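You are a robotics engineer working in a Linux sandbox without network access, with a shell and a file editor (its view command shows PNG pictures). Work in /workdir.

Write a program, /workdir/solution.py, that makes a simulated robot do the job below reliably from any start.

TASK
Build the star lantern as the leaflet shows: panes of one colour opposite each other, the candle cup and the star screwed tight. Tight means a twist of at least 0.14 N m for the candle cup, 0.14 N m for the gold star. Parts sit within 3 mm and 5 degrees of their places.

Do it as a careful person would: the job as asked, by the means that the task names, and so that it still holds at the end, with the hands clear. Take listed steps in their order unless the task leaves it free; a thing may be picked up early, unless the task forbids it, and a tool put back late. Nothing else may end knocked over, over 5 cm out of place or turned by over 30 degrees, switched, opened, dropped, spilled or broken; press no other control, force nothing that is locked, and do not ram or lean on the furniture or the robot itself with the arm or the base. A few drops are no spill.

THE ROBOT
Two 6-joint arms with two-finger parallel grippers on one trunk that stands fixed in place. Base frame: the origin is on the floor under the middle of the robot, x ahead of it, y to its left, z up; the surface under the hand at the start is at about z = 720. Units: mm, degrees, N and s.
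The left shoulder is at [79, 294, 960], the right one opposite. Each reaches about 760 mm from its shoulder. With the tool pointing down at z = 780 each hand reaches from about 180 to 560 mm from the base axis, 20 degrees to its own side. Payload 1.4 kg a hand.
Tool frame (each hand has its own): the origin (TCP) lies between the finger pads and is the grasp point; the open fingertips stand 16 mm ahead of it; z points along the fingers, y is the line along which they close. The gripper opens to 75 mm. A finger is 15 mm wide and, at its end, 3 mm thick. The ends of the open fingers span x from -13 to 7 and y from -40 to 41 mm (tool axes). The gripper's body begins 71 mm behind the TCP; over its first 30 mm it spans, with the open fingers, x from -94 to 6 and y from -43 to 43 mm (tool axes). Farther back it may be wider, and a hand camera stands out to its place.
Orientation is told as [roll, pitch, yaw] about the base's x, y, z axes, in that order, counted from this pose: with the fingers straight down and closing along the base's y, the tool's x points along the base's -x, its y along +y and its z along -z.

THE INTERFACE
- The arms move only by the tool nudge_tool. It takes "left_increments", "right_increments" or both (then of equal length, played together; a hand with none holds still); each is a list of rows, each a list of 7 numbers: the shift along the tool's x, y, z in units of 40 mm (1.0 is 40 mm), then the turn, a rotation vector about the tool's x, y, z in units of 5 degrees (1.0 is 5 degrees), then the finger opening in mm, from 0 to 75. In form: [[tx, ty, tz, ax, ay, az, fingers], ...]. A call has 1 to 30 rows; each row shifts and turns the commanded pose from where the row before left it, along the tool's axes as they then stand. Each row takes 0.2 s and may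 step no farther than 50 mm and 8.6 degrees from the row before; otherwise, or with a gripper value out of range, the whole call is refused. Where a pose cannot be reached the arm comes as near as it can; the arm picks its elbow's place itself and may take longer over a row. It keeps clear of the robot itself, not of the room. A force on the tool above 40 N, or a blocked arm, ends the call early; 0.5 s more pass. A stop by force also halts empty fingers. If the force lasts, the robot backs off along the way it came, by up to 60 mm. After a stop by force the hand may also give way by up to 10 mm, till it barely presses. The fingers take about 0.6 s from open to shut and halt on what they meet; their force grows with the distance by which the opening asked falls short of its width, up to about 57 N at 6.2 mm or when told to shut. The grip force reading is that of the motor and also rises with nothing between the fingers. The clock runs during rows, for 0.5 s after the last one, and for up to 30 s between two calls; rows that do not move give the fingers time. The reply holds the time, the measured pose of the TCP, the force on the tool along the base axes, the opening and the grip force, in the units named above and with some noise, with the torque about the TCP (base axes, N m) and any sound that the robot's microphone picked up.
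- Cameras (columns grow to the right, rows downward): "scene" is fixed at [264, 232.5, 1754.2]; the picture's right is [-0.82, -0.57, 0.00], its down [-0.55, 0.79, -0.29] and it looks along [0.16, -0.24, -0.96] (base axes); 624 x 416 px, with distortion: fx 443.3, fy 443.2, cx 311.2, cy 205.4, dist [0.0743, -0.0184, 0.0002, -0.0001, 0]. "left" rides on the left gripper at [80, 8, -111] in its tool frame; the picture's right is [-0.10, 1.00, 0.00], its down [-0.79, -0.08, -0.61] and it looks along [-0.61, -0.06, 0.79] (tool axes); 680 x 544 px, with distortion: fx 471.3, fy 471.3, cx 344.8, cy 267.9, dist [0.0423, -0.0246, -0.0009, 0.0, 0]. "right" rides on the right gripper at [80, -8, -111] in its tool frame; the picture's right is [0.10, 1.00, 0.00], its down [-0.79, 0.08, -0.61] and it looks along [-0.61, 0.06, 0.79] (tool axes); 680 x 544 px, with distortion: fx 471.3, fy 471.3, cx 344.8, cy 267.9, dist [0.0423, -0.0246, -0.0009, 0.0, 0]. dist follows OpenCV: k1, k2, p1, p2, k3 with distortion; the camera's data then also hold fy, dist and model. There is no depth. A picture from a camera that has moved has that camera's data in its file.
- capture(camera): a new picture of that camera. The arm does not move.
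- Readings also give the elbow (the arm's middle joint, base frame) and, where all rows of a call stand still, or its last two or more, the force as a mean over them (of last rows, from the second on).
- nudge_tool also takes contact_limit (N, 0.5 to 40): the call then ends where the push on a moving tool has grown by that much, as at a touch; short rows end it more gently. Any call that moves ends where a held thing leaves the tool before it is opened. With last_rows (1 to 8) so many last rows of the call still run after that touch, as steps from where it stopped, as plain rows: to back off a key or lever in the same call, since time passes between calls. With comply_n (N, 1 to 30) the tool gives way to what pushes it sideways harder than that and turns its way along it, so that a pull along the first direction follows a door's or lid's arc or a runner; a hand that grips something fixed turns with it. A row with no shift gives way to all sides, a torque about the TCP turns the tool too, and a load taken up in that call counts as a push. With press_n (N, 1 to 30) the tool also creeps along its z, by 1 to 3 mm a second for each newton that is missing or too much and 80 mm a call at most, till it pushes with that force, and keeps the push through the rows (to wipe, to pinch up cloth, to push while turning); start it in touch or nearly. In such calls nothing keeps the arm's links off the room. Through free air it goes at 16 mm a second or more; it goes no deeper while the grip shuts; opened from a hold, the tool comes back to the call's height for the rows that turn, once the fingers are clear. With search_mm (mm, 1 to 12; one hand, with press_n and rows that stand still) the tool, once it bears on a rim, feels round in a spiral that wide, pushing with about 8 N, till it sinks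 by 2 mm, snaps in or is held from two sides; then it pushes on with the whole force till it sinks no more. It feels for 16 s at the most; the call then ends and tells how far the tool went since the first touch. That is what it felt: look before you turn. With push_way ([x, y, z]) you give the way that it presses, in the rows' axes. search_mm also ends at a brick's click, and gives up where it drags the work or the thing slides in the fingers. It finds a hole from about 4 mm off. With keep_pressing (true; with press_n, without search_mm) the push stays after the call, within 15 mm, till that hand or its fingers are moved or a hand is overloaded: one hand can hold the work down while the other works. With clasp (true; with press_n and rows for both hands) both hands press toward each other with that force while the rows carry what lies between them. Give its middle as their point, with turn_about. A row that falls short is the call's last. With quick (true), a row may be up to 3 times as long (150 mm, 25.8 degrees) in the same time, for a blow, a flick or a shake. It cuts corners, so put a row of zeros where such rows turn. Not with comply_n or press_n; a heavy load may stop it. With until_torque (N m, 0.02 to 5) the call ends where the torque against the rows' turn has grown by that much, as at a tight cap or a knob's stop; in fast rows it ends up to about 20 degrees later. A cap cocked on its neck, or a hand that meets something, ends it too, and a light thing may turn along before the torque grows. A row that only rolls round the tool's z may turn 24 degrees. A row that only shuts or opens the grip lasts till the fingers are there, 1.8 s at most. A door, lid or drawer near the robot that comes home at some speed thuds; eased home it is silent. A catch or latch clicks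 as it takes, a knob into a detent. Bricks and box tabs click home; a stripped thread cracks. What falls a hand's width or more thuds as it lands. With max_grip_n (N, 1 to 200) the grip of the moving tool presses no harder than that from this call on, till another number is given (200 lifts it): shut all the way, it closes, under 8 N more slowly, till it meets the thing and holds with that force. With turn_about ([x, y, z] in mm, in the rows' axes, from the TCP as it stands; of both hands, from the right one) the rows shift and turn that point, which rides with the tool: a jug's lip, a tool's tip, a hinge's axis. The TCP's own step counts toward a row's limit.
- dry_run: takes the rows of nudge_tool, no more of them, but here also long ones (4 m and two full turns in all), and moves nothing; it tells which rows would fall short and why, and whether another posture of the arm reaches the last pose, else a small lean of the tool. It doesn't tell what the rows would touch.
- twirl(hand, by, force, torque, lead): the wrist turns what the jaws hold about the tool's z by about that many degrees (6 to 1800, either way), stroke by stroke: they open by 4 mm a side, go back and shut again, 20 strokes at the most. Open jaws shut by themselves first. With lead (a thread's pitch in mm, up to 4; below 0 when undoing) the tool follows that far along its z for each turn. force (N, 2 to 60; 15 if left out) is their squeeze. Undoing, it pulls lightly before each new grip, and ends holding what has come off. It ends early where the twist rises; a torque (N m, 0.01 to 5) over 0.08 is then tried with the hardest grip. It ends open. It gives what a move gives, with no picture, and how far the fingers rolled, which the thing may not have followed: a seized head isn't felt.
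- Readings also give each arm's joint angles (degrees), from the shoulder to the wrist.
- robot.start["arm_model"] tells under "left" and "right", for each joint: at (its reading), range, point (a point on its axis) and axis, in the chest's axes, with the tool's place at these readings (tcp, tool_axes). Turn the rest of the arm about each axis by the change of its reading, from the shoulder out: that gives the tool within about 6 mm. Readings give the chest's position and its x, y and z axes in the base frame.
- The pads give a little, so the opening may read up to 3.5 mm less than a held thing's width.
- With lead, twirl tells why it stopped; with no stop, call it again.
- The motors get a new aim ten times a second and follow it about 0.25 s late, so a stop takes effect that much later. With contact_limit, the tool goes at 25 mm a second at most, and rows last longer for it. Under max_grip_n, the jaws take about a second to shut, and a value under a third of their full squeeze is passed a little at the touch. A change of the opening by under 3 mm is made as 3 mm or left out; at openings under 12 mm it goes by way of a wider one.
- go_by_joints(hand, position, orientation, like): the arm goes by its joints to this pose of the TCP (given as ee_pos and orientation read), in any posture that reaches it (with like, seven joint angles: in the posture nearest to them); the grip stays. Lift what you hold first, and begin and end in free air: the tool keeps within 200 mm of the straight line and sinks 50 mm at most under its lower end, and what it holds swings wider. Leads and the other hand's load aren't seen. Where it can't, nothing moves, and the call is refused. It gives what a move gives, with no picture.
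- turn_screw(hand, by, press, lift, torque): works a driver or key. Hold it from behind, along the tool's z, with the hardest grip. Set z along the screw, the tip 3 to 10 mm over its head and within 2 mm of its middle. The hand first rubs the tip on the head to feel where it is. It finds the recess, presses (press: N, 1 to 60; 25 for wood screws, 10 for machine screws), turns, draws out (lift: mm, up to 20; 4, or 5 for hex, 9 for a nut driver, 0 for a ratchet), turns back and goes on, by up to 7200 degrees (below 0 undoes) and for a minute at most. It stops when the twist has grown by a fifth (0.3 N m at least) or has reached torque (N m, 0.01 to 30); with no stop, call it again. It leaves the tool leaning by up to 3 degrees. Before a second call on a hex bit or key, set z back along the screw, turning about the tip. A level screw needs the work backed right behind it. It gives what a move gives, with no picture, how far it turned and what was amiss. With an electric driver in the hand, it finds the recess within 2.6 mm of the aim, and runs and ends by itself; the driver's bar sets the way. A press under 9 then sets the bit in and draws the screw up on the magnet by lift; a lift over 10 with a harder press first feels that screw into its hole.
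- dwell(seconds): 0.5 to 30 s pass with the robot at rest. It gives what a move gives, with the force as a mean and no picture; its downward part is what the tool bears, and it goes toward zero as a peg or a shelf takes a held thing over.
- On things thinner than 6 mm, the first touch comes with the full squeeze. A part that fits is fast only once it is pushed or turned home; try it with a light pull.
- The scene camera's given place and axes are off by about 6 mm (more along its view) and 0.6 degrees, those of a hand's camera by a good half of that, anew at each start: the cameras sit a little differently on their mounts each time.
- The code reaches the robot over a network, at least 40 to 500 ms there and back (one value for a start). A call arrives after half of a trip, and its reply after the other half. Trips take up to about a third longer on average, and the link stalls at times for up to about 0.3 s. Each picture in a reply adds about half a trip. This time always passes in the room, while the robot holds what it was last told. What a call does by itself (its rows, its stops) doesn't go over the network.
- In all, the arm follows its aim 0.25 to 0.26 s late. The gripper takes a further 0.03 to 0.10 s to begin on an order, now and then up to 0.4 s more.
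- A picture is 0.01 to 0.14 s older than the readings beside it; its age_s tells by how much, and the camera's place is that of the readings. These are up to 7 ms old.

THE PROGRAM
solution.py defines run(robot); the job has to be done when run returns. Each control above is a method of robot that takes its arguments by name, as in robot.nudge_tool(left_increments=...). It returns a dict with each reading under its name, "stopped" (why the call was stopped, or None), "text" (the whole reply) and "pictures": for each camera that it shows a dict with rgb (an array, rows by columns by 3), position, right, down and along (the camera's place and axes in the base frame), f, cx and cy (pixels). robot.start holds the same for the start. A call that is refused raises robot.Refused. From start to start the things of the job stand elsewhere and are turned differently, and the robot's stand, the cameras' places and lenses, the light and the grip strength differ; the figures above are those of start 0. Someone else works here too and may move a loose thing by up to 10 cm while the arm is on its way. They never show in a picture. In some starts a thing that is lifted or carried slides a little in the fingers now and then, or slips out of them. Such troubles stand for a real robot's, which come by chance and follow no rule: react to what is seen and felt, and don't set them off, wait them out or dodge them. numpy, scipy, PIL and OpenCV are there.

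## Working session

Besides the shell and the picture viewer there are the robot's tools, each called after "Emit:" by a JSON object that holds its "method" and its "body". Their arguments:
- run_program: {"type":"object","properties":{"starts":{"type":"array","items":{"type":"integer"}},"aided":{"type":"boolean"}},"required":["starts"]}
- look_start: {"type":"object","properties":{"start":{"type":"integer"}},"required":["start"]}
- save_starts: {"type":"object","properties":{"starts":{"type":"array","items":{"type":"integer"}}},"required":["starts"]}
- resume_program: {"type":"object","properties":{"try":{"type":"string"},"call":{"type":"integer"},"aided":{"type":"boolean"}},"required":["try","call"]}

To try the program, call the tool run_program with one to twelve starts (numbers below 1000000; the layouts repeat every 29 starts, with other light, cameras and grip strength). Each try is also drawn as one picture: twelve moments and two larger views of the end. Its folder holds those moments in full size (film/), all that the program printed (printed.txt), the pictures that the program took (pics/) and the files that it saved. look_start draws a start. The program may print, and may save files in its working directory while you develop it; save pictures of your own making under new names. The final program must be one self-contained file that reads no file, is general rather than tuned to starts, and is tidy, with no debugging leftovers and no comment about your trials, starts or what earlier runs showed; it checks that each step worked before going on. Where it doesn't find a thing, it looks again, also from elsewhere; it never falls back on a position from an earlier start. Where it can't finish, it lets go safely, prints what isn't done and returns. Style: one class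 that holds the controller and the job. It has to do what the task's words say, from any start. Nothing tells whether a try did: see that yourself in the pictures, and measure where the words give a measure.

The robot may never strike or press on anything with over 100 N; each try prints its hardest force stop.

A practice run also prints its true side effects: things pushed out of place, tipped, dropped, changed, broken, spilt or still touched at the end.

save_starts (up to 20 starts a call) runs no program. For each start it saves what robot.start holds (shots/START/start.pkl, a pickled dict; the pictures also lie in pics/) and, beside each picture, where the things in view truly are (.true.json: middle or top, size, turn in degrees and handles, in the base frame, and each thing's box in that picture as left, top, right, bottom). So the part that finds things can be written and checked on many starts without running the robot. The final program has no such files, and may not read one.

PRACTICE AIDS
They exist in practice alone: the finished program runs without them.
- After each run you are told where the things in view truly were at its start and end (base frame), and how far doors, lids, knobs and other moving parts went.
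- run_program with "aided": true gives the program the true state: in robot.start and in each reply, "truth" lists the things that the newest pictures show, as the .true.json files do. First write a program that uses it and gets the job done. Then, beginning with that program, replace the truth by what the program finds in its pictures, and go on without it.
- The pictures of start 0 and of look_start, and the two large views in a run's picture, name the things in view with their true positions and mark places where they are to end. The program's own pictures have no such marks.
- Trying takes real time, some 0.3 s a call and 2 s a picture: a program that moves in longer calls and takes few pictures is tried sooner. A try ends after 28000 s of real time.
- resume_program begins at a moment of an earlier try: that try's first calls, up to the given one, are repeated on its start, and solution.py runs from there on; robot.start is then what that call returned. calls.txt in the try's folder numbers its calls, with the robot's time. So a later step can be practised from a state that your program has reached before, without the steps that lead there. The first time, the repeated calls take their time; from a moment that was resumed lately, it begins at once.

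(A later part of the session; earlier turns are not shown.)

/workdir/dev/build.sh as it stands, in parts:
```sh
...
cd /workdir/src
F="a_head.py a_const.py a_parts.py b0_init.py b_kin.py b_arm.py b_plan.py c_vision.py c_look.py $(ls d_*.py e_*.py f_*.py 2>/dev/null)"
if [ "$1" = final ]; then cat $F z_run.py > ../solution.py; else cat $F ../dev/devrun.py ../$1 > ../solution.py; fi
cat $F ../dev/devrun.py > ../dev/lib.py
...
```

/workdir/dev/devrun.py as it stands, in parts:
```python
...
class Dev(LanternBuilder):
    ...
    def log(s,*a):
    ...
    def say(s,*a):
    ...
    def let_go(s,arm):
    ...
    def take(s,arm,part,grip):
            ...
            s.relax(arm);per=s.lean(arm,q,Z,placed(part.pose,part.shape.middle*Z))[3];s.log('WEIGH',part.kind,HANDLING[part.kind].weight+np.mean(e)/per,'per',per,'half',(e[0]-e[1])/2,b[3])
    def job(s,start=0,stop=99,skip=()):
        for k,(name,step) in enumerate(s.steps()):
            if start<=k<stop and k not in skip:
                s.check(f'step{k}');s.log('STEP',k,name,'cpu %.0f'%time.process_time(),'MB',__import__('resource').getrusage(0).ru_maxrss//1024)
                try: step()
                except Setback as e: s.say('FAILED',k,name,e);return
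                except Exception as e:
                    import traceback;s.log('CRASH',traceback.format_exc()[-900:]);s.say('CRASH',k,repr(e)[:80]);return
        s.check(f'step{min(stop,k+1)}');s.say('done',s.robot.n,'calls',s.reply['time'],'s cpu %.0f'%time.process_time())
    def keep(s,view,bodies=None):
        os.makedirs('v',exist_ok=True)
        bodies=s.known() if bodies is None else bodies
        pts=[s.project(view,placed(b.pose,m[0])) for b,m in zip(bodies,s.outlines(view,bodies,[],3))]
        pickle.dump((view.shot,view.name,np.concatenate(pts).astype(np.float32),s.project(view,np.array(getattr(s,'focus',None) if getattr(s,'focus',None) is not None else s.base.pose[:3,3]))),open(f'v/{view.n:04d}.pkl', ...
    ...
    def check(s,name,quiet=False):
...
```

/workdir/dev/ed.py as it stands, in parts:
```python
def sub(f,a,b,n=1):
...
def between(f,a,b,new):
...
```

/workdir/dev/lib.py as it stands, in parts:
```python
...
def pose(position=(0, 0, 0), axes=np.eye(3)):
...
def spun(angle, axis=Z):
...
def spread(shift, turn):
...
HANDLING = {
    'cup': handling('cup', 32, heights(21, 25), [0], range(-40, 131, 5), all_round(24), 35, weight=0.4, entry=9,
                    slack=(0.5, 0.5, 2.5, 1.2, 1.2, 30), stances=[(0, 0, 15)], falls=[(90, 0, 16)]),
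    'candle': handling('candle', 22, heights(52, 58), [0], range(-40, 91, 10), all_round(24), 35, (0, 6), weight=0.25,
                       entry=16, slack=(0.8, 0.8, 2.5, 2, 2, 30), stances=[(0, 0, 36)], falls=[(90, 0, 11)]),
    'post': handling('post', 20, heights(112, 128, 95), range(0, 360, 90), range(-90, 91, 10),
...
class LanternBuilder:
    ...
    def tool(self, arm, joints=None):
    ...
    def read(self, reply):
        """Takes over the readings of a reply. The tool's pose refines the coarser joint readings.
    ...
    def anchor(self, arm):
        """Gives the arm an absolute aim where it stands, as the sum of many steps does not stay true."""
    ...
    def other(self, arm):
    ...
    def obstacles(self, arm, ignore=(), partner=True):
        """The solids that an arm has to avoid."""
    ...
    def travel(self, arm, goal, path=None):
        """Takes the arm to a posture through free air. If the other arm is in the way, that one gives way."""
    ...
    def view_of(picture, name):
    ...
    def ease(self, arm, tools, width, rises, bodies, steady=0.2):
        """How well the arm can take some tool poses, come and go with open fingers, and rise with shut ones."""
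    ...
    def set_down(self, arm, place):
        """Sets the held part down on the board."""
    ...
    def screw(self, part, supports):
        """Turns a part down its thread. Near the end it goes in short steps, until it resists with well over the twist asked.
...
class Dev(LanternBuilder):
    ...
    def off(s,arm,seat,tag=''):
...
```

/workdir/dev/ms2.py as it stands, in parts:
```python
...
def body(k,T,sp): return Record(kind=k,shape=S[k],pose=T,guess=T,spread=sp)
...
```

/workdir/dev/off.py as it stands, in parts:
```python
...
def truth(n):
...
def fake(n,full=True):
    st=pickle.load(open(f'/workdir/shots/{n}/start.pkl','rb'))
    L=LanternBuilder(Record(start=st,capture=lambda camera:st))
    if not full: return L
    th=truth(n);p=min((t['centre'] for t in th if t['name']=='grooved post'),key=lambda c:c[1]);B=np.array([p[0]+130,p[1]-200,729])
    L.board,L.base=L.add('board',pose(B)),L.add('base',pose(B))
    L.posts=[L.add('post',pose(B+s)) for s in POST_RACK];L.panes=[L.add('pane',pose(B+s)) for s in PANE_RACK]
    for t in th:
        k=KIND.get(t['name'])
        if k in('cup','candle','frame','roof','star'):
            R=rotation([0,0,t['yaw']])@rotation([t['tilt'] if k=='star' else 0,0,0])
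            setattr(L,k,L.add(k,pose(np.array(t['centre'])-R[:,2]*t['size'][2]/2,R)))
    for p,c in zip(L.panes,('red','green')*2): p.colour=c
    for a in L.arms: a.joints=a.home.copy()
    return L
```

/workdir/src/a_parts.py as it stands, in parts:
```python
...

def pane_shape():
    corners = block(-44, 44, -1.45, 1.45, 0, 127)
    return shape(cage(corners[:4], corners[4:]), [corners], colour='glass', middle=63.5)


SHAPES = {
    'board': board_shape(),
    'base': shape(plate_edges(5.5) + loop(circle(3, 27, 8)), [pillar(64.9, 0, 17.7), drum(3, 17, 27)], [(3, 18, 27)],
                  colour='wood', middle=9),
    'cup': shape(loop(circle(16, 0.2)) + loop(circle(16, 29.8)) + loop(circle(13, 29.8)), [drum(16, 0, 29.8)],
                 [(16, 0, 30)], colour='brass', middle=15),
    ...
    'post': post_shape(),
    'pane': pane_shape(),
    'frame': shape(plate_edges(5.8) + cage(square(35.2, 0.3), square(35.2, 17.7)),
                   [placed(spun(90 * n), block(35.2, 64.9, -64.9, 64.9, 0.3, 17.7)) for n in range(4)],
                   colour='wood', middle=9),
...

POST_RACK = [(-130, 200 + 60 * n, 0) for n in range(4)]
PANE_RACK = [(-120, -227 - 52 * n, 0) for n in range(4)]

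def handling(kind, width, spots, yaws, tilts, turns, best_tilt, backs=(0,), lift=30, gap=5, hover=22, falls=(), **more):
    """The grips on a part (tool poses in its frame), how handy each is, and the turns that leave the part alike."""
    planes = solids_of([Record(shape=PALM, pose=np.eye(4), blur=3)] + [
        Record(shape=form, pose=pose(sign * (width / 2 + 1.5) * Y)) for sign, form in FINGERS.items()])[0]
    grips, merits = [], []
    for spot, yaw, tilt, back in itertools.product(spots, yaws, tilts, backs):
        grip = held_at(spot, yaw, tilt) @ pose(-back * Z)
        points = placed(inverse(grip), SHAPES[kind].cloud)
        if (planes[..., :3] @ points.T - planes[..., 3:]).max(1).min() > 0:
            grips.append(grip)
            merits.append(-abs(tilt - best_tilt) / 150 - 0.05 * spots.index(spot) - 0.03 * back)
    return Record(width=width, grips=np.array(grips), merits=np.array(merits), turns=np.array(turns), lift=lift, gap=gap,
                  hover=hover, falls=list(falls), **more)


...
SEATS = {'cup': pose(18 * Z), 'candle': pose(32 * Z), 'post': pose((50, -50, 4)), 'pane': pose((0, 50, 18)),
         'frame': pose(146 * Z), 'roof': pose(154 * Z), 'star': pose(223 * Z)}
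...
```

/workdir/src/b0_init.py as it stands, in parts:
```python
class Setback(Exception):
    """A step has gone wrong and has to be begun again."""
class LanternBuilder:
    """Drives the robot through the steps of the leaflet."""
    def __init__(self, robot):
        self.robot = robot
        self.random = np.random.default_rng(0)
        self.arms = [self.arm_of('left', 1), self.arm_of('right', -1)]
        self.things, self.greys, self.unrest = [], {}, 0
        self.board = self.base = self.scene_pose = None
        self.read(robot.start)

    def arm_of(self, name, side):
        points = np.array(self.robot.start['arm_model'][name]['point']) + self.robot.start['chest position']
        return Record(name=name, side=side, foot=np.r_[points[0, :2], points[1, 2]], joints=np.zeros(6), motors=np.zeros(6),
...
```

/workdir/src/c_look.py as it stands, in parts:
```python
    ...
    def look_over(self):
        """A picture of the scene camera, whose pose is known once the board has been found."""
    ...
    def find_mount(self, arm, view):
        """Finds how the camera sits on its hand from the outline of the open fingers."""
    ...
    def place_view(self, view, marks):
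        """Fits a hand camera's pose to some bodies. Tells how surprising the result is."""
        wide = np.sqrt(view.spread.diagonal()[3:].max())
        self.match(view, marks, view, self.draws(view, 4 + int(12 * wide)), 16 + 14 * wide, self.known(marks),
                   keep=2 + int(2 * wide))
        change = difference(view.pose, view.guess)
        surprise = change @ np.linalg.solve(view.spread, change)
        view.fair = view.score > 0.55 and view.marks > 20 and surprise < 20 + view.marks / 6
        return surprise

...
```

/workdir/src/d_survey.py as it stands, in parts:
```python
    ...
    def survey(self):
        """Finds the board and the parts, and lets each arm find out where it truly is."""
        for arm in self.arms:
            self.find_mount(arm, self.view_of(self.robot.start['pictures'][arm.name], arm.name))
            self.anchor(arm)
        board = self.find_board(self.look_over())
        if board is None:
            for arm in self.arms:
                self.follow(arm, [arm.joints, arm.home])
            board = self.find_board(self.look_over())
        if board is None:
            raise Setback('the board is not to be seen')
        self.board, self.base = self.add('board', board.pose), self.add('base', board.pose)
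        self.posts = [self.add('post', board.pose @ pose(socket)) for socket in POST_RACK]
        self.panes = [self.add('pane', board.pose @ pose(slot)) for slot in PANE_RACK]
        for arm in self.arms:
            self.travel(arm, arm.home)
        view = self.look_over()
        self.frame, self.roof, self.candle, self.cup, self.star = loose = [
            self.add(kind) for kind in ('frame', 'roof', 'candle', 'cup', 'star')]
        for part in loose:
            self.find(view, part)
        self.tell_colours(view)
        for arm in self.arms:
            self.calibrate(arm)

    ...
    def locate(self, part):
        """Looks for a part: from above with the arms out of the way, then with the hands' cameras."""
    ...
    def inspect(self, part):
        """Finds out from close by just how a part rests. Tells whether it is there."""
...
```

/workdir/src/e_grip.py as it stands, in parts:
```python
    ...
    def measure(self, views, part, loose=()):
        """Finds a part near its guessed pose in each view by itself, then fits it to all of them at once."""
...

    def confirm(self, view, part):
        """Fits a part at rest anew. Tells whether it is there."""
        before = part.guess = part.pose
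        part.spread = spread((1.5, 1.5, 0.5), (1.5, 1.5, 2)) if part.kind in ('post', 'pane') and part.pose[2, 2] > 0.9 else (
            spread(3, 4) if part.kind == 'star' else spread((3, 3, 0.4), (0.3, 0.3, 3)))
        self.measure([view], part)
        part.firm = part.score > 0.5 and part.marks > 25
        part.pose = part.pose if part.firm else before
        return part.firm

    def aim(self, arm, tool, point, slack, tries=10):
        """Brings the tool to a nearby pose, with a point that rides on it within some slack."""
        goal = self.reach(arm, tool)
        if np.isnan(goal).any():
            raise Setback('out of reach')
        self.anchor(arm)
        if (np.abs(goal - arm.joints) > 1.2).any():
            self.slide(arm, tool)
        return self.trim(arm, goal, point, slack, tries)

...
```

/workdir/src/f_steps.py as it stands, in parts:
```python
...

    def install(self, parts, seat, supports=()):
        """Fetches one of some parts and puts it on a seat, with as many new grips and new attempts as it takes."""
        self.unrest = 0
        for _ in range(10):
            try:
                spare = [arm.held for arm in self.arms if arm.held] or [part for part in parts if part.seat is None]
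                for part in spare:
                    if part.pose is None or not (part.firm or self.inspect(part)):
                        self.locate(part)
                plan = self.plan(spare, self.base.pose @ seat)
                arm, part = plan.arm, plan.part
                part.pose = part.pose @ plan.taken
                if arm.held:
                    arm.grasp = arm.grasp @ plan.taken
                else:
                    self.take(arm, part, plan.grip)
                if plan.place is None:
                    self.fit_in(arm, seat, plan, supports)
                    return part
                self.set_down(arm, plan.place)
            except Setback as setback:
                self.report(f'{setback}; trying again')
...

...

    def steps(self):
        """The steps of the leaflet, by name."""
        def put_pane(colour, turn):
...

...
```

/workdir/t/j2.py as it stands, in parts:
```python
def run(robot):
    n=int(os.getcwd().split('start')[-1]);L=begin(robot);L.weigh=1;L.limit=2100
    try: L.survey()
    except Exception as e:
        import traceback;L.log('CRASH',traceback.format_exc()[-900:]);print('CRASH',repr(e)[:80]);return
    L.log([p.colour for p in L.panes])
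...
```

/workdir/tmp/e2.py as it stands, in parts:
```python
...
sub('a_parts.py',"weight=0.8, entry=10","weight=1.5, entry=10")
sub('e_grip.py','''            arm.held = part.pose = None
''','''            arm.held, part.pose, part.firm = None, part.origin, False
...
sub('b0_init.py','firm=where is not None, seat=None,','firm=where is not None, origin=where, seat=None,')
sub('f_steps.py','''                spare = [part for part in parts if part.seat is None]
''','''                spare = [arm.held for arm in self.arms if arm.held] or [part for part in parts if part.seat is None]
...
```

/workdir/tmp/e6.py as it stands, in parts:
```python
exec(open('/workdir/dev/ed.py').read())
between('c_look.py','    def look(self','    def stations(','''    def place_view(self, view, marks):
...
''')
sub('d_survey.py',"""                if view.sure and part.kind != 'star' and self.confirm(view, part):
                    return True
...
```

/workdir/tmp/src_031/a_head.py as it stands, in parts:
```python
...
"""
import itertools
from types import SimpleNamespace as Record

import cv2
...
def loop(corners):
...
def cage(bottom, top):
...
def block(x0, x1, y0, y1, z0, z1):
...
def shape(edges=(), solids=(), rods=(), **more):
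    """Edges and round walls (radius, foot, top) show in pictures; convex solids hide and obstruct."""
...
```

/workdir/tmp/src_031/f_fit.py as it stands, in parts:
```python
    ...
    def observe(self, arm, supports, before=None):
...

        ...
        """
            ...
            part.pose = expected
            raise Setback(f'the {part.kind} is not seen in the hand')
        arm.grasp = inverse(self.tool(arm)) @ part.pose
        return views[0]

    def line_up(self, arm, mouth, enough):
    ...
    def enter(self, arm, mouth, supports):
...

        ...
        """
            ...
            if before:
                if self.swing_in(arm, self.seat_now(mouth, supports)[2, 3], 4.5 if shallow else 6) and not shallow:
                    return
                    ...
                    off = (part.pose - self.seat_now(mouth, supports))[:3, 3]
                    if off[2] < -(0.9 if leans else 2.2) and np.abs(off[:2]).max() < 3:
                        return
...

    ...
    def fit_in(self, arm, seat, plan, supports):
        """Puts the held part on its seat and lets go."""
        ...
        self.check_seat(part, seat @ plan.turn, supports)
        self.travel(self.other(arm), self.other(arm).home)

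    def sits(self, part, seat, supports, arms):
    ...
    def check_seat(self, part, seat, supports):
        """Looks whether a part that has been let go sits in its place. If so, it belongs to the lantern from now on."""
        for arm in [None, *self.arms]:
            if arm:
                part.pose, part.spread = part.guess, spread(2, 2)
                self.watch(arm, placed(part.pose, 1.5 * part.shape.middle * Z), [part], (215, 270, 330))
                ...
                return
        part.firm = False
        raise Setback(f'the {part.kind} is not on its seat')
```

View /workdir/tmp/m.png

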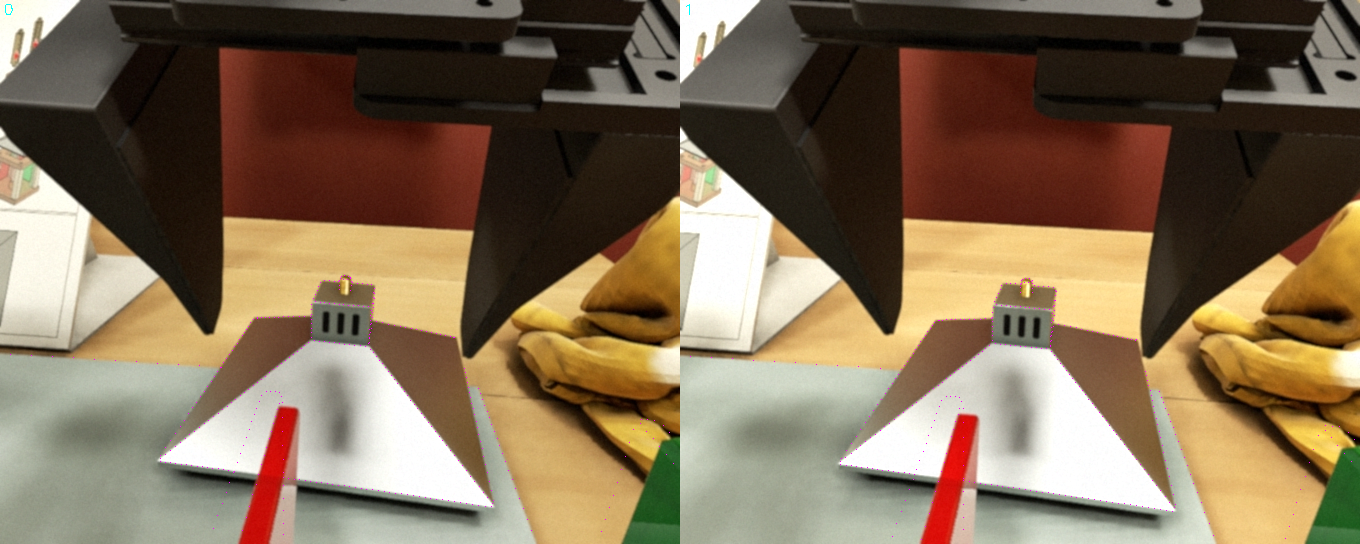

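```bash
cd /workdir; grep -h -A3 "PLAN pane" runs/03[01]_start*/log.txt | grep "measure pane" | cut -c1-110 | head -30; grep -h -A3 "PLAN post" runs/031_start*/log.txt | grep "measure post" | cut -c1-110 | head -14
```

```text
[272 577s]   measure pane 0.82 113 chg [-0.38  2.94 -0.05  1.78 -0.37 -0.11] vague 2.84 true [ 0.8 -1.   0.6] 
[342 694s]   measure pane 0.8 81 chg [-0.35  0.79 -0.18  1.03 -0.03 -0.05] vague 3.77 true [0.4 0.4 0.7] t2 y0
[414 831s]   measure pane 0.75 95 chg [-0.33 -1.01  0.23  1.39  0.51 -1.49] vague 5.64 true [-0.2  2.6  0.3] t
[474 949s]   measure pane 0.67 88 chg [ 0.54  2.47 -0.03  1.96  1.81 -0.18] vague 4.82 true [-2.5 -0.3  0.6] t
[238 498s]   measure pane 0.86 103 chg [-0.93  0.29  0.17  0.39 -1.62 -0.  ] vague 3.15 true [2.7 0.1 0.4] t2 
[468 822s]   measure pane 0.87 94 chg [-0.92  6.54  0.01  1.76 -0.43  4.69] vague 4.2 true [ 1.3 -4.6  0.5] t2
[483 851s]   measure pane 0.81 89 chg [ 0.17  0.36 -0.05  0.44  0.02 -0.17] vague 28.72 true [-3.3  4.   4. ] 
[656 1109s]   measure pane 0.88 92 chg [ 0.    2.02  0.15  2.   -0.1   1.39] vague 6.22 true [0.1 0.2 0.4] t2 
[742 1241s]   measure pane 0.83 103 chg [-0.2   2.83  0.29  2.07 -1.03 -0.23] vague 3.74 true [ 1.3 -0.6  0.3]
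[801 1330s]   measure pane 0.85 83 chg [-3.46  1.56 -0.91 -0.02  0.81  0.24] vague 24.09 true [ 1.2 -3.5  0.2]
[315 750s]   measure pane 0.78 110 chg [-0.49 -0.23 -0.02  0.13 -0.81 -0.6 ] vague 5.89 true [1.4 0.4 0.5] t2 
[407 921s]   measure pane 0.87 94 chg [-0.35  1.34 -0.21  1.38 -3.07  0.65] vague 3.68 true [3.7 0.2 0.8] t2 y
[531 1150s]   measure pane 0.91 82 chg [-0.21  3.44 -0.22  2.11 -2.19  1.3 ] vague 6.62 true [ 2.6 -1.1  0.8] 
[579 1255s]   measure pane 0.85 108 chg [-0.43  3.28 -0.05  2.26 -1.19  0.05] vague 3.62 true [ 1.8 -0.8  0.6]
[226 516s]   measure pane 0.86 84 chg [ 0.26  2.89  0.11  1.5   0.15 -0.3 ] vague 3.37 true [-0.4 -1.2  0.4] t
[435 872s]   measure pane 0.79 108 chg [0.27 0.41 0.04 0.87 0.3  0.43] vague 3.19 true [-0.6  0.6  0.5] t2 y0.
[489 984s]   measure pane 0.76 84 chg [0.31 0.5  0.26 1.16 0.26 0.5 ] vague 5.0 true [-0.6  0.8  0.3] t2 y0.0
[557 1107s]   measure pane 0.63 113 chg [0.24 4.72 0.01 2.13 0.64 2.39] vague 4.05 true [-1.  -2.4  0.5] t2 y0
[38 111s]   measure post 0.8 319 chg [-0.07 -0.08 -0.27 -0.19 -1.65  0.67] vague 3.44 true [ 2.3 -0.2  0.3] t0
[88 223s]   measure post 0.67 52 chg [ 0.68 -0.35  0.22 -0.09 -0.27  0.6 ] vague 6.14 true [-0.3  0.2 -0.2] t0
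[136 322s]   measure post 0.74 330 chg [ 0.17  0.53 -0.46 -0.3  -0.97  0.05] vague 2.89 true [ 1.1 -0.9  0.5] 
[181 420s]   measure post 0.77 259 chg [-7.81 -1.41 -0.04  0.42  0.93  0.43] vague 3.48 true [6.6 1.9 0.1] t0 
[38 114s]   measure post 0.83 244 chg [ 0.14  0.07 -0.67  0.01 -0.12  0.06] vague 3.32 true [ 0.  -0.1  0.7] t
[126 324s]   measure post 0.57 307 chg [-1.18  0.67 -0.1  -0.16 -2.23  0.63] vague 4.12 true [ 4.2 -0.9  0.2] 
[220 502s]   measure post 0.76 92 chg [-0.18  0.17 -0.01  0.33  0.56  0.15] vague 2.64 true [-0.6  0.3  0. ] t
[36 106s]   measure post 0.74 188 chg [ 0.4  -0.15 -0.17 -0.08 -0.34 -0.38] vague 4.01 true [0.1 0.  0.2] t0 y
[87 208s]   measure post 0.8 222 chg [-1.28 -0.14 -0.34  0.04 -0.71 -1.47] vague 3.46 true [2.2 0.2 0.4] t0 y-
[116 264s]   measure post 0.85 293 chg [-1.79  2.97  0.41 -0.58  0.22  0.41] vague 1.01 true [ 0.1  0.2 -1.9] 
[160 358s]   measure post 0.74 322 chg [-1.97  0.39 -0.13  0.38 -2.49  0.76] vague 8.28 true [5.3 0.1 0.2] t0 
[243 530s]   measure post 0.67 221 chg [-0.33 -0.38 -0.14  0.35 -0.92 -1.43] vague 5.71 true [1.6 0.8 0.1] t0 
[269 586s]   measure post 0.74 245 chg [ 1.   -0.61  0.48  0.76 -0.38 -0.06] vague 0.64 true [-0.8 -0.4 -1.8] 
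[37 109s]   measure post 0.79 319 chg [ 0.19  0.09  0.38 -0.21 -1.93  1.34] vague 3.47 true [ 2.4 -0.3 -0.3] t
```

```bash
cd /workdir; python - <<'EOF'
exec(open('/workdir/dev/off.py').read())
rows=[]
for n in range(29):
    th=truth(n);p=min((t['centre'] for t in th if t['name']=='grooved post'),key=lambda c:c[1]);B=np.array([p[0]+130,p[1]-200,729])
    ps=sorted([t for t in th if 'pane' in t['name']],key=lambda t:-t['centre'][1])
    rows.append(' '.join(f"{t['name'][0]}{tuple((np.array(t['centre'])-B).astype(int).tolist())}t{t.get('tilt')}" for t in ps))
from collections import Counter
for k,v in Counter(rows).items(): print(v,k)
EOF
grep -h "PLAN pane" -A3 runs/03[01]_start*/log.txt | grep "measure pane" | sed 's/.*true//' | head -20
```

```text
29 r(-120, -227, 64)t1 g(-120, -279, 64)t1 r(-120, -331, 64)t1 g(-120, -383, 64)t1
 [ 0.8 -1.   0.6] t2 y0.0
 [0.4 0.4 0.7] t2 y0.0
 [-0.2  2.6  0.3] t2 y0.0
 [-2.5 -0.3  0.6] t2 y0.0
 [2.7 0.1 0.4] t2 y0.0
 [ 1.3 -4.6  0.5] t2 y0.0
 [-3.3  4.   4. ] t8 y90.0
 [0.1 0.2 0.4] t2 y0.0
 [ 1.3 -0.6  0.3] t2 y0.0
 [ 1.2 -3.5  0.2] t8 y-1.0
 [1.4 0.4 0.5] t2 y0.0
 [3.7 0.2 0.8] t2 y0.0
 [ 2.6 -1.1  0.8] t2 y0.0
 [ 1.8 -0.8  0.6] t3 y0.0
 [-0.4 -1.2  0.4] t2 y0.0
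 [-0.6  0.6  0.5] t2 y0.0
 [-0.6  0.8  0.3] t2 y0.0
 [-1.  -2.4  0.5] t2 y0.0
```

```bash
cd /workdir; cat > tmp/e7.py <<'EOF'
exec(open('/workdir/dev/ed.py').read())
between('a_parts.py','POST_RACK = ','\n\ndef handling','''POST_RACK = [pose((-130, 200 + 60 * n, 0)) for n in range(4)]
PANE_RACK = [pose((-120, -225 - 52 * n, 0)) @ spun(1.9, X) for n in range(4)]
''')
sub('d_survey.py','board.pose @ pose(socket)','board.pose @ socket')
sub('d_survey.py','board.pose @ pose(slot)','board.pose @ slot')
sub('dev/off.py',"pose(B+s)","pose(B)@s",0)
sub('c_look.py','''        view.fair = view.score > 0.55 and view.marks > 20 and''','''        view.fair = view.score > (0.45 if view.marks > 150 else 0.55) and view.marks > 20 and''')
between('e_grip.py','    def confirm(','    def aim(','''    def confirm(self, view, part):
        """Fits a part at rest anew, close to where it was or else a little farther off. Tells whether it is there."""
        before, upright = part.pose, part.pose[2, 2] > 0.9
        doubt = {'post': spread(0.5, (0.5, 0.5, 1.5)), 'pane': spread((1.5, 1, 0.4), (1, 0.4, 1)), 'star': spread(2.5, 3.5)}
        doubt = doubt.get(part.kind if upright or part.kind == 'star' else None, spread((3, 3, 0.4), (0.3, 0.3, 3)))
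        for wider in (1, 9):
            part.guess, part.spread = before, wider * doubt
            self.measure([view], part)
            part.firm = part.score > 0.55 and part.marks > 25
            if part.firm:
                return True
        part.pose = before
        return False

''')
EOF
python tmp/e7.py; dev/build.sh t/j2.py; python dev/sw.py '031*' pane | head -40; grep -h "SEAT pane" runs/031*/log.txt | cut -c1-120
```

```text
2040 ../solution.py
_start3 322 pane lean10 True [ 2.3  0.9 18.0 -0.0] > [ 0.5  0.1 -7.7]
_start3 396 pane lean2 True [ 2.4  0.7 16.9 -0.3] > [-0.9 -0.8 -7.3]
_start3 456 pane lean2 True [ 0.4 -1.1 17.6 -0.4] > [-2.2  0.3 -5.6] [ -2.9  -0.2 -10.8]
_start3 533 pane lean2 True [ 0.2  0.8 17.5 -0.0] > [-2.2 -1.0 -5.0] [ -3.0  -0.7 -12.9]
_start5 293 pane lean21 False [ 2.6  0.7 18.7 -0.1] > [ 2.0  0.4 -0.1] [ 4.0  1.7 -0.2] [ 5.9  2.5 -0.3]
_start5 335 pane lean21 False [ 2.0  0.4 17.7 -0.3] > [ 2.2  0.3 -0.2] [ 2.3  1.8 -0.3] [ 4.8  3.0 -0.2]
_start5 448 pane lean22 True [ 2.0  0.2 18.4 -0.1] > [ 2.2  0.4 -3.7] [ 2.4  0.4 -6.2]
_start5 508 pane lean10 True [ 2.8  0.1 20.4 -0.0] > [ 1.4 -0.3 -1.3] [ -1.5  -0.7 -12.0]
_start5 557 pane lean10 True [ 2.5  0.2 16.8 -0.2] > [-0.0 -0.6 -3.2] [ -2.2  -0.8 -11.8]
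_start5 637 pane lean10 True [ 3.0  0.6 20.2 -0.2] > [ 2.5  0.8 -1.3] [  0.6   1.2 -11.1]
_start5 728 pane lean2 True [  1.3   0.9  20.2   0.3] > [-0.7 -0.7 -4.5] [ -0.1   0.5 -11.9]
_start5 794 pane lean2 False [  1.4   1.2  17.6   0.2] > [ 0.9  1.0  0.3] [ 5.2  1.4 -1.0] [ 9.3  3.1 -0.8]
_start5 843 pane lean9 True [  0.7   1.1  19.1   0.2] > [ -2.6  -0.1 -11.0]
_start6 388 pane lean26 True [ 2.3 -0.0 17.8 -0.1] > [-0.3 -0.4 -5.2]
_start6 462 pane lean10 False [ 3.0  1.4 19.5 -0.1] > [ 0.7  1.0  0.0] [ 2.4  5.8 -1.0] [ 6.2  6.9 -0.4]
_start6 512 pane lean10 True [ 3.0  0.2 18.3 -0.1] > [-0.0 -0.4 -8.2]
_start6 562 pane lean2 True [ 0.7  1.4 18.9 -0.1] > [-1.4  0.2 -5.3] [ -2.2  -0.3 -14.2]
_start6 624 pane lean2 True [  0.2   0.9  17.8   0.1] > [-2.4 -0.1 -6.3] [ -3.2  -0.3 -13.4]
_start9 280 pane lean9 False [ 1.8 -0.0 16.1 -0.2] > [ 0.4 -0.7 -1.6] [ 3.0  1.1 -1.8] [ 7.2  3.0 -0.9]
_start9 336 pane lean10 True [  2.3   0.6  18.5   0.0] > [-0.5 -0.7 -4.2] [ -3.1  -1.3 -14.6]
_start9 415 pane lean10 True [ 2.1 -0.0 16.6  0.1] > [-1.2 -1.6 -6.5]
_start9 473 pane lean2 True [ 2.0  0.5 18.3 -0.0] > [-0.7 -1.0 -6.6] [ -2.7  -1.4 -12.8]
_start9 543 pane lean2 True [  0.5   1.8  18.9   0.5] > [-1.2  0.1 -1.0] [ -1.9   0.5 -10.1]
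_start9 611 pane lean2 True [  0.5   1.1  17.3   0.5] > [-2.2 -0.5 -8.1]
[334 674s] SEAT pane 0.51 [-0.06  0.    0.31  0.07  0.2  -0.4 ]
[405 800s] SEAT pane 0.65 [ 0.31 -0.    0.58  0.18 -0.05 -0.31]
[468 931s] SEAT pane 0.83 [ 0.34  0.18  0.34 -0.   -0.01 -0.38]
[542 1059s] SEAT pane 0.55 [ 0.49 -0.2   0.72  0.28  0.27  1.48]
[460 802s] SEAT pane 0.52 [ 0.22 -0.2  -0.17  0.04 -0.01 -0.39]
[649 1091s] SEAT pane 0.65 [-0.01 -0.2   0.19  0.01 -0.01 -0.3 ]
[737 1225s] SEAT pane 0.54 [-0.08 -0.1   0.14  0.1   0.01  0.01]
[855 1397s] SEAT pane 0.59 [ 0.15 -0.19  0.25  0.05 -0.03 -0.03]
[400 899s] SEAT pane 0.46 [ 0.48  0.    0.09 -0.06  0.05  0.37]
[524 1129s] SEAT pane 0.58 [ 0.07 -0.32  0.72  0.36 -0.1   0.22]
[574 1237s] SEAT pane 0.84 [-0.31 -1.75 -0.06 -0.1   0.02 -0.33]
[633 1353s] SEAT pane 0.51 [ 0.11 -0.16  0.55  0.07  0.24  0.43]
[427 851s] SEAT pane 0.51 [ 0.21 -0.17 -0.06  0.07  0.23 -0.42]
[482 964s] SEAT pane 0.64 [ 0.15 -0.18 -0.44 -0.03  0.05  0.31]
[552 1092s] SEAT pane 0.51 [ 0.07 -0.07  0.13  0.07 -0.08 -0.41]
[620 1209s] SEAT pane 0.58 [0.22 0.11 0.64 0.15 0.05 0.57]
```

```bash
cd /workdir; cat > tmp/e8.py <<'EOF'
exec(open('/workdir/dev/ed.py').read())
between('a_parts.py','def pane_shape():','\n\nSHAPES','''def pane_shape(seated=False):
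    """A pane. Once it is seated, only its top shows well."""
    corners = block(-44, 44, -1.45, 1.45, 0, 127)
    return shape(loop(corners[4:]) if seated else cage(corners[:4], corners[4:]), [corners], colour='glass', middle=63.5)
''')
sub('a_parts.py',"    'pane': pane_shape(),\n","    'pane': pane_shape(),\n    'seated pane': pane_shape(True),\n")
sub('f_fit.py','''        for arm in [None, *self.arms]:
            if arm:
''','''        part.shape = SHAPES.get('seated ' + part.kind, part.shape)
        for arm in [None, *self.arms]:
            if arm:
''')
sub('f_fit.py','''        part.firm = False
        raise Setback(f'the {part.kind} is not on its seat')''','''        part.shape, part.firm = SHAPES[part.kind], False
        raise Setback(f'the {part.kind} is not on its seat')''')
sub('f_fit.py','''4.5 if shallow else 6) and not shallow''','''3 if leans else 4.5 if shallow else 6) and not shallow''')
sub('f_fit.py','''np.abs(off[:2]).max() < 3:''','''np.abs(off[:2]).max() < (8 if leans and off[2] < -3 else 3):''')
sub('f_fit.py','''        self.travel(self.other(arm), self.other(arm).home)
''','')
sub('f_fit.py','''            raise Setback(f'the {part.kind} is not seen in the hand')
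''','''            raise Setback(f'the {part.kind} is not seen in the hand')
        if sum(body.hits - 0.25 * body.marks for body in [self.base, *supports]) < -15:
            raise Setback('the lantern is not as it was')
''')
between('f_steps.py','    def install(','    def steps(','''    def install(self, parts, seat, supports=()):
        """Fetches one of some parts and puts it on a seat, by way of the board if it has to be gripped anew."""
        for _ in range(4):
            spare = [arm.held for arm in self.arms if arm.held] or [part for part in parts if part.seat is None]
            for part in spare:
                if part.pose is None or not (part.firm or self.inspect(part)):
                    self.locate(part)
            plan = self.plan(spare, self.base.pose @ seat)
            arm, part = plan.arm, plan.part
            part.pose = part.pose @ plan.taken
            if arm.held:
                arm.grasp = arm.grasp @ plan.taken
            else:
                self.take(arm, part, plan.grip)
            if plan.place is None:
                return self.fit_in(arm, seat, plan, supports)
            self.set_down(arm, plan.place)
        raise Setback(f'no grip on the {parts[0].kind} suits its seat')

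''')
between('f_steps.py','    def steps(',None,'''    def put_pane(self, colour, turn):
        seat = spun(turn) @ SEATS['pane']
        posts = [post for post in self.posts if np.linalg.norm((post.seat - seat)[:2, 3]) < 60]
        self.install([pane for pane in self.panes if pane.colour == colour], seat, posts)

    def steps(self):
        """The steps of the leaflet, each with its name."""
        posts = (('far right', 0), ('far left', 90), ('near right', -90), ('near left', 180))
        panes = (('far', 'red', -90), ('near', 'red', 90), ('left', 'green', 0), ('right', 'green', 180))
        return [
            ('finding the parts', self.survey),
            ('the candle cup', lambda: self.install([self.cup], SEATS['cup'])),
            ('screwing the cup tight', lambda: self.screw(self.cup, [])),
            ('the candle', lambda: self.install([self.candle], SEATS['candle'])),
            *[(f'the {name} post', lambda turn=turn: self.install(self.posts, spun(turn) @ SEATS['post']))
              for name, turn in posts],
            *[(f'the {name} {colour} pane', partial(self.put_pane, colour, turn)) for name, colour, turn in panes],
            ('the top frame', lambda: self.install([self.frame], SEATS['frame'], self.posts)),
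            ('the roof', lambda: self.install([self.roof], SEATS['roof'], [self.frame])),
            ('the gold star', lambda: self.install([self.star], SEATS['star'], [self.roof])),
            ('screwing the star tight', lambda: self.screw(self.star, [self.roof])),
        ]

    def attempt(self, action):
        """Runs an action. Tells whether it went without a setback."""
        try:
            action()
            return True
        except (Setback, self.robot.Refused) as setback:
            self.report(f'Setback: {setback}')
            return False
        finally:
            for arm in self.arms:
                arm.soon = []

    @staticmethod
    def report(words):
        print(words)

    def go_home(self):
        """Takes both arms out of the way, the one that is farther from the lantern first."""
        for arm in sorted(self.arms, key=lambda arm: -np.linalg.norm((self.tool(arm) - self.base.pose)[:2, 3])):
            if np.abs(arm.joints - arm.home).max() > 3:
                self.travel(arm, arm.home)

    def persist(self, step):
        """Repeats a step after each setback, with choices that vary more and more. Tells whether it got done."""
        for number in range(8):
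            self.unrest = 0.15 * number
            if self.attempt(step):
                self.attempt(self.go_home)
                return True
        return False

    def give_up(self, undone):
        """Puts back what the hands hold, takes them away and says what is left to do."""
        for arm in self.arms:
            if arm.held and not self.attempt(lambda: self.set_down(arm, arm.held.origin)) and arm.held:
                self.attempt(lambda: self.let_go(arm))
        if self.board:
            self.attempt(self.go_home)
        self.report('Not done: ' + ', '.join(undone) + '.')

    def build(self):
        steps = self.steps()
        for number, (_, step) in enumerate(steps):
            if not self.persist(step):
                return self.give_up([name for name, _ in steps[number:]])
        self.report('The lantern is built.')
''')
sub('a_head.py','import itertools\n','import itertools\nfrom functools import partial\n')
open('/workdir/src/z_run.py','w').write('''

def run(robot):
    LanternBuilder(robot).build()
''')
sub('d_survey.py','''        for arm in self.arms:
            self.find_mount(arm, self.view_of(self.robot.start['pictures'][arm.name], arm.name))
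            self.anchor(arm)
''','''        self.things, self.board = [], None
        for arm in self.arms:
            self.anchor(arm)
''')
sub('b0_init.py','''        self.read(robot.start)
''','''        self.read(robot.start)
        for arm in self.arms:
            self.find_mount(arm, self.view_of(robot.start['pictures'][arm.name], arm.name))
''')
sub('d_survey.py','''        for arm in self.arms:
            self.travel(arm, arm.home)
        view = self.look_over()
''','''        self.go_home()
        view = self.look_over()
''')
sub('d_survey.py','''        for arm in self.arms:
            self.travel(arm, arm.home)
        for spot in''','''        self.go_home()
        for spot in''')
between('dev/devrun.py','    def job(','    def keep(','''    def job(s,start=0,stop=99,skip=()):
        for k,(name,step) in enumerate(s.steps(),-1):
            if start<=k<stop and k not in skip:
                if k>=0: s.check(f'step{k}')
                s.log('STEP',k,name,'cpu %.0f'%time.process_time(),'MB',__import__('resource').getrusage(0).ru_maxrss//1024)
                try:
                    if not s.persist(step): s.say('FAILED',k,name);return
                except Exception as e:
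                    import traceback;s.log('CRASH',traceback.format_exc()[-1200:]);s.say('CRASH',k,repr(e)[:80]);return
        s.check(f'step{min(stop,k+1)}');s.say('done',s.robot.n,'calls',s.reply['time'],'s cpu %.0f'%time.process_time())
''')
EOF
python tmp/e8.py; dev/build.sh t/j2.py; (python dev/pl.py $(seq 0 2 28) > tmp/pl0.txt 2>&1 &) ; timeout 560 python dev/pl.py $(seq 1 2 27) > tmp/pl1.txt 2>&1; sleep 10; cat tmp/pl0.txt tmp/pl1.txt | sed 's/ @[-0-9,]* t[0-9]*//g; s/ (0s)//g; s/ (1s)//g; s/ (2s)//g; s/ lean0//g; s/ h0//g; s/pane/p/g; s/post/P/g' | sort -n
```

```text
2085 ../solution.py
0 B=560,10 | cup l3.8 | cand l4.0 | P0 l4.3 | P90 l3.9 | P-90 l4.3 | P180 l3.5 | p-90 l3.0 h128 lean12 | p90 r3.4 | p0 r3.2 | p180 r3.7 | fram l3.4 | roof r3.9 | star r3.4 (3s)
{'cup': 70, 'candle': 56, 'P': 444, 'p': 206, 'frame': 120, 'roof': 30, 'star': 1165}
{'cup': 70, 'candle': 56, 'P': 444, 'p': 206, 'frame': 120, 'roof': 30, 'star': 1165}
1 B=610,-40 | cup r3.7 | cand r4.0 | P0 r3.8 | P90 l2.7 | P-90 l4.3 | P180 l3.5 | p-90 r3.3 h128 lean20 | p90 r2.7 h8 | p0 r3.2 | p180 r3.6 | fram l3.1> l3.2 | roof r3.8 | star r2.1> r3.0 (10s)
2 B=560,10 | cup l3.8 | cand l4.0 | P0 l4.3 | P90 l3.9 | P-90 l4.3 | P180 l3.5 | p-90 l3.0 h128 lean12 | p90 r3.4 | p0 r3.2 | p180 r3.7 | fram l3.4 | roof r3.9 | star r3.2 (3s)
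3 B=560,60 | cup l3.8 | cand l4.0 | P0 l4.5 | P90 l3.7 | P-90 l4.3 | P180 l3.7 | p-90 l3.7 h128 lean12 | p90 r2.8 | p0 l2.6 h8 | p180 r3.5 | fram l3.4 | roof r3.8 | star r3.3 (4s)
4 B=610,-90 | cup r3.7 | cand r4.0 | P0 r3.9 | P90 r3.0> r2.9 | P-90 r4.1 | P180 r3.1> r2.8 (8s) | p-90 r3.9 h128 lean24 | p90 r4.0 h128 lean8 | p0 r3.5 | p180 r3.7 | fram l3.1> r3.3 | roof r3.9 | star r2.9 (3s)
5 B=610,-40 | cup r3.7 | cand r4.0 | P0 r3.8 | P90 l2.7 | P-90 l4.3 | P180 l3.5 | p-90 r3.3 h128 lean20 | p90 r2.7 h8 | p0 r3.2 | p180 r3.6 | fram l3.3 | roof r3.8 | star r2.1> l2.8 (9s)
6 B=610,-90 | cup r3.8 | cand r4.0 | P0 r3.9 | P90 l3.0> l3.9 | P-90 r3.9 | P180 r3.1> r2.9 | p-90 r3.9 h128 lean24 | p90 r4.0 h128 lean8 | p0 r3.5 | p180 r3.7 | fram l3.0> r3.0 | roof r3.9 | star r2.4 (3s)
7 B=610,-40 | cup r3.7 | cand r4.0 | P0 r3.8 | P90 l2.7 | P-90 l4.3 | P180 l3.5 | p-90 r3.3 h128 lean20 | p90 r2.7 h8 | p0 r3.2 | p180 r3.6 | fram l3.1> l3.2 | roof r3.8 | star r2.5 (3s)
8 B=610,-40 | cup r3.7 | cand r4.0 | P0 r3.8 | P90 l2.7 | P-90 l4.3 | P180 l3.5 | p-90 r3.3 h128 lean20 | p90 r2.7 h8 | p0 r3.2 | p180 r3.6 | fram l3.1> l3.3 | roof r3.8 | star r3.0 (3s)
9 B=510,10 | cup r3.8 | cand l4.0 | P0 l4.4 | P90 l4.1 | P-90 l4.1 | P180 l3.6 | p-90 l2.7 h128 lean8 | p90 r3.7 | p0 r3.3 | p180 r3.8 | fram l3.4 | roof r4.0 | star r2.7 (3s)
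10 B=660,-90 | cup r3.7 | cand r3.9 | P0 r3.9 | P90 r2.9> r2.8 (11s) | P-90 r3.2 | P180 l-5.2> l-6.1> l-6.1> l-6.1> (51s) | p-90 r3.8 h128 lean32 | p90 r4.0 h128 lean16 | p0 r3.1 | p180 r3.5 | fram l-6.2> l2.1> r2.1 (5s) | roof r3.8 | star r2.3> r3.0 (7s)
11 B=610,-90 | cup r3.8 | cand r4.0 | P0 r3.9 | P90 l3.0> l2.7 (3s) | P-90 r3.9 | P180 r3.2> r2.9 (3s) | p-90 r3.9 h128 lean24 | p90 r4.0 h128 lean8 | p0 r3.5 | p180 r3.7 | fram l3.1> r3.4 | roof r3.9 | star FAIL no grip reaches the star (16s)
12 B=610,-40 | cup r3.7 | cand r4.0 | P0 r3.8 | P90 l2.7 | P-90 l4.3 | P180 l3.5 | p-90 r3.3 h128 lean20 | p90 r2.7 h8 | p0 r3.2 | p180 r3.6 | fram l3.3 | roof r3.8 | star r2.9 (3s)
13 B=610,-40 | cup r3.7 | cand r4.0 | P0 r3.8 | P90 l2.7 | P-90 l4.3 | P180 l3.5 | p-90 r3.3 h128 lean20 | p90 r2.7 h8 | p0 r3.2 | p180 r3.6 | fram l3.1> l3.3 | roof r3.8 | star l3.0 (3s)
14 B=560,10 | cup l3.8 | cand l4.0 | P0 l4.3 | P90 l3.9 | P-90 l4.3 | P180 l3.5 | p-90 l3.0 h128 lean12 | p90 r3.4 | p0 r3.2 | p180 r3.7 | fram l3.4 | roof r3.9 | star r2.3 (3s)
15 B=610,-40 | cup l3.4> r3.7 (3s) | cand r4.0 | P0 r3.8 | P90 l2.7 | P-90 l4.3 | P180 l3.5 | p-90 r3.3 h128 lean20 | p90 r2.7 h8 | p0 r3.2 | p180 r3.6 | fram l3.1> l3.3 | roof r3.8 | star r2.2 (3s)
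16 B=610,-40 | cup r3.7 | cand r4.0 | P0 r3.8 | P90 l2.7 | P-90 l4.3 | P180 l3.5 | p-90 r3.3 h128 lean20 | p90 r2.7 h8 | p0 r3.3 | p180 r3.6 | fram l3.1> l3.2 | roof r3.8 | star r2.9 (3s)
17 B=610,-90 | cup r3.8 | cand r4.0 | P0 r3.9 | P90 r3.0> r2.6 | P-90 r4.1 | P180 r2.8> r2.4 (4s) | p-90 r3.9 h128 lean24 | p90 r4.0 h128 lean8 | p0 r3.5 | p180 r3.7 | fram l3.1> r3.3 | roof r3.9 | star r2.1
18 B=610,-90 | cup r3.8 | cand r4.0 | P0 r3.9 | P90 l3.0> l2.6 | P-90 r3.9 | P180 r3.2> r2.9 | p-90 r3.9 h128 lean24 | p90 r4.0 h128 lean8 | p0 r3.5 | p180 r3.7 | fram l3.1> r3.3 | roof r3.9 | star r1.5> l3.1 (11s)
19 B=610,-40 | cup l3.7 | cand r4.0 | P0 r3.8 | P90 l2.7 | P-90 l4.3 | P180 l3.5 | p-90 r3.3 h128 lean20 | p90 r2.7 h8 | p0 r3.2 | p180 r3.6 | fram l3.1> l3.3 | roof r3.8 | star r2.5
20 B=610,-90 | cup r3.8 | cand r4.0 | P0 r3.9 | P90 r2.6> r1.6 (7s) | P-90 r4.1 | P180 r2.7> l2.8 (6s) | p-90 r3.9 h128 lean24 | p90 r4.0 h128 lean8 | p0 r3.5 | p180 r3.7 | fram l3.1> r3.3 | roof r3.8 | star r3.2
21 B=610,-40 | cup r3.7 | cand r4.0 | P0 r3.8 | P90 l2.7 | P-90 l4.3 | P180 l3.5 | p-90 r3.3 h128 lean20 | p90 r2.7 h8 | p0 r3.2 | p180 r3.6 | fram l2.9 | roof r3.8 | star FAIL no grip reaches the star (15s)
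22 B=610,-40 | cup r3.7 | cand r4.0 | P0 r3.8 | P90 l2.7 | P-90 l4.3 | P180 l3.5 | p-90 r3.3 h128 lean20 | p90 r2.7 h8 | p0 r3.2 | p180 r3.6 | fram l2.8 | roof r3.8 | star r3.2
23 B=610,-40 | cup l3.7 | cand r4.0 | P0 r3.8 | P90 l2.7 | P-90 l4.3 | P180 l3.5 | p-90 r3.3 h128 lean20 | p90 r2.7 h8 | p0 r3.2 | p180 r3.6 | fram l3.3 | roof r3.8 | star r3.3 (3s)
24 B=610,-90 | cup r3.8 | cand r4.0 | P0 r3.9 | P90 r2.9> r2.7 (3s) | P-90 r4.1 | P180 r3.2> r3.0 (5s) | p-90 r3.9 h128 lean24 | p90 r4.0 h128 lean8 | p0 r3.5 | p180 r3.7 | fram l3.2> r3.3 | roof r3.9 | star r1.6> r3.1 (9s)
25 B=660,10 | cup l3.7 | cand l3.8 | P0 l3.6 | P90 l2.1> l2.8 (8s) | P-90 l3.3 | P180 l-5.6> l-6.4> l-5.5> l-6.3> (39s) | p-90 r3.3 h128 lean32 | p90 r3.3 h128 lean8 | p0 r2.9 h16 | p180 r3.1 | fram l2.8 | roof r-5.1> r-5.1> r-5.1> r-5.1> (9s) | star r3.3
26 B=610,-140 | cup r3.8 | cand r4.0 | P0 r4.1 | P90 r3.1> r2.7 | P-90 r3.9 | P180 r2.9> r2.8 | p-90 r3.8 h128 lean24 | p90 r3.8 h128 lean8 | p0 r3.6 | p180 r3.7 | fram l3.1> r3.3 | roof r3.9 | star r2.7
27 B=610,-40 | cup r3.7 | cand r4.0 | P0 r3.8 | P90 l2.7 | P-90 l4.3 | P180 l3.5 | p-90 r3.3 h128 lean20 | p90 r2.7 h8 | p0 r3.2 | p180 r3.6 | fram l3.2 | roof r3.8 | star l2.5 (3s)
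```

```bash
cd /workdir; cat > tmp/p1.py <<'EOF'
exec(open('/workdir/dev/off.py').read())
W=HANDLING['post']
def table(L,arm,place,post):
    sc=L.ease(arm,place@W.grips,20,[34],L.obstacles(arm,L.posts,partner=False))
    d={}
    for g,s in zip(W.grips,sc):
        if np.isfinite(s):
            z=g[:3,2];t=round(np.degrees(np.arccos(-z[2])));side='top' if t==0 else ('-x' if z[0]>.05 else '+x' if z[0]<-.05 else '-y' if z[1]>0 else '+y')
            d.setdefault(side,{});d[side][t]=max(d[side].get(t,0),s)
    return ' '.join(f"{k}:{min(v)}-{max(v)}({max(v.values()):.1f})" for k,v in sorted(d.items()))
for n in (10,25,4,1):
    L=fake(n);print(n,L.base.pose[:3,3])
    for i,p in enumerate(L.posts): print(' rack',i,' || '.join(a.name[0]+' '+table(L,a,p.pose,p) for a in L.arms))
    for t in (0,90,-90,180): print(' seat',t,' || '.join(a.name[0]+' '+table(L,a,L.base.pose@spun(t)@SEATS['post'],p) for a in L.arms))
EOF
python tmp/p1.py
```

```text
10 [660. -90. 729.]
 rack 0 l +y:10-80(2.0) -x:20-80(2.0) top:0-0(1.8) || r -x:50-90(2.0) -y:60-90(2.0)
 rack 1 l +y:10-70(2.0) -x:10-80(2.0) -y:10-10(1.7) top:0-0(1.9) || r -x:70-90(2.0) -y:70-90(2.0)
 rack 2 l +y:10-50(2.0) -x:10-80(2.0) -y:10-20(1.8) top:0-0(1.9) || r -y:80-90(1.6)
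 rack 3 l +y:10-40(1.9) -x:10-80(2.0) -y:10-30(1.9) top:0-0(1.9) || r 
 seat 0 l  || r -x:50-80(2.0)
 seat 90 l +y:80-90(1.8) || r +y:60-90(2.0)
 seat -90 l -y:80-80(1.7) || r -y:30-80(2.0)
 seat 180 l +x:50-90(2.0) -y:80-90(1.6) || r +x:40-90(2.0) +y:80-90(1.3)
25 [660.  10. 729.]
 rack 0 l +y:10-60(2.0) -x:10-80(2.0) -y:10-20(1.8) top:0-0(1.9) || r -x:80-90(1.7) -y:80-80(1.9)
 rack 1 l +y:10-40(1.9) -x:10-80(2.0) -y:10-30(1.9) top:0-0(1.9) || r 
 rack 2 l +y:10-30(1.9) -x:10-80(2.0) -y:10-40(1.9) top:0-0(1.9) || r 
 rack 3 l +y:10-20(1.8) -x:10-80(2.0) -y:10-60(2.0) top:0-0(1.9) || r 
 seat 0 l -x:80-90(1.8) || r -x:60-90(2.0)
 seat 90 l +y:60-80(2.0) || r 
 seat -90 l -x:80-90(1.6) -y:50-80(2.0) || r -y:40-80(2.0)
 seat 180 l +x:40-90(2.0) -y:80-80(1.2) || r +x:60-90(2.0) +y:80-90(1.5)
4 [610. -90. 729.]
 rack 0 l +y:10-80(2.0) -x:10-80(2.0) -y:10-10(1.6) top:0-0(1.8) || r -x:40-90(2.0) -y:40-90(2.0)
 rack 1 l +y:10-70(2.0) -x:10-80(2.0) -y:10-20(1.8) top:0-0(1.9) || r -x:60-90(2.0) -y:50-90(2.0)
 rack 2 l +y:10-60(2.0) -x:10-70(2.0) -y:10-30(2.0) top:0-0(2.0) || r -x:80-80(1.0) -y:60-90(2.0)
 rack 3 l +y:10-50(2.0) -x:10-70(2.0) -y:10-40(2.0) top:0-0(2.0) || r -y:80-90(1.6)
 seat 0 l  || r -x:40-70(2.0)
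 seat 90 l +y:60-90(2.0) || r +y:50-90(2.0)
 seat -90 l -x:70-80(2.0) -y:60-90(2.0) || r +x:10-60(2.0) -y:20-80(2.0)
 seat 180 l +x:40-90(2.0) -y:60-90(2.0) || r +x:30-90(2.0) +y:30-90(2.0)
1 [610. -40. 729.]
 rack 0 l +y:10-70(2.0) -x:10-80(2.0) -y:10-20(1.8) top:0-0(1.9) || r -x:50-90(2.0) -y:50-90(2.0)
 rack 1 l +y:10-60(2.0) -x:10-70(2.0) -y:10-30(1.9) top:0-0(2.0) || r -x:80-80(1.7) -y:60-90(2.0)
 rack 2 l +y:10-50(2.0) -x:10-70(2.0) -y:10-40(2.0) top:0-0(2.0) || r -y:80-90(1.9)
 rack 3 l +y:10-40(2.0) -x:10-70(2.0) -y:10-60(2.0) top:0-0(2.0) || r 
 seat 0 l -x:80-90(1.9) || r -x:50-90(2.0)
 seat 90 l +y:60-90(2.0) || r +y:60-90(2.0)
 seat -90 l -x:60-80(2.0) -y:50-60(2.0) || r +x:20-70(2.0) -y:20-60(2.0)
 seat 180 l +x:30-90(2.0) -y:30-90(2.0) || r +x:40-90(2.0) +y:30-90(2.0)
```

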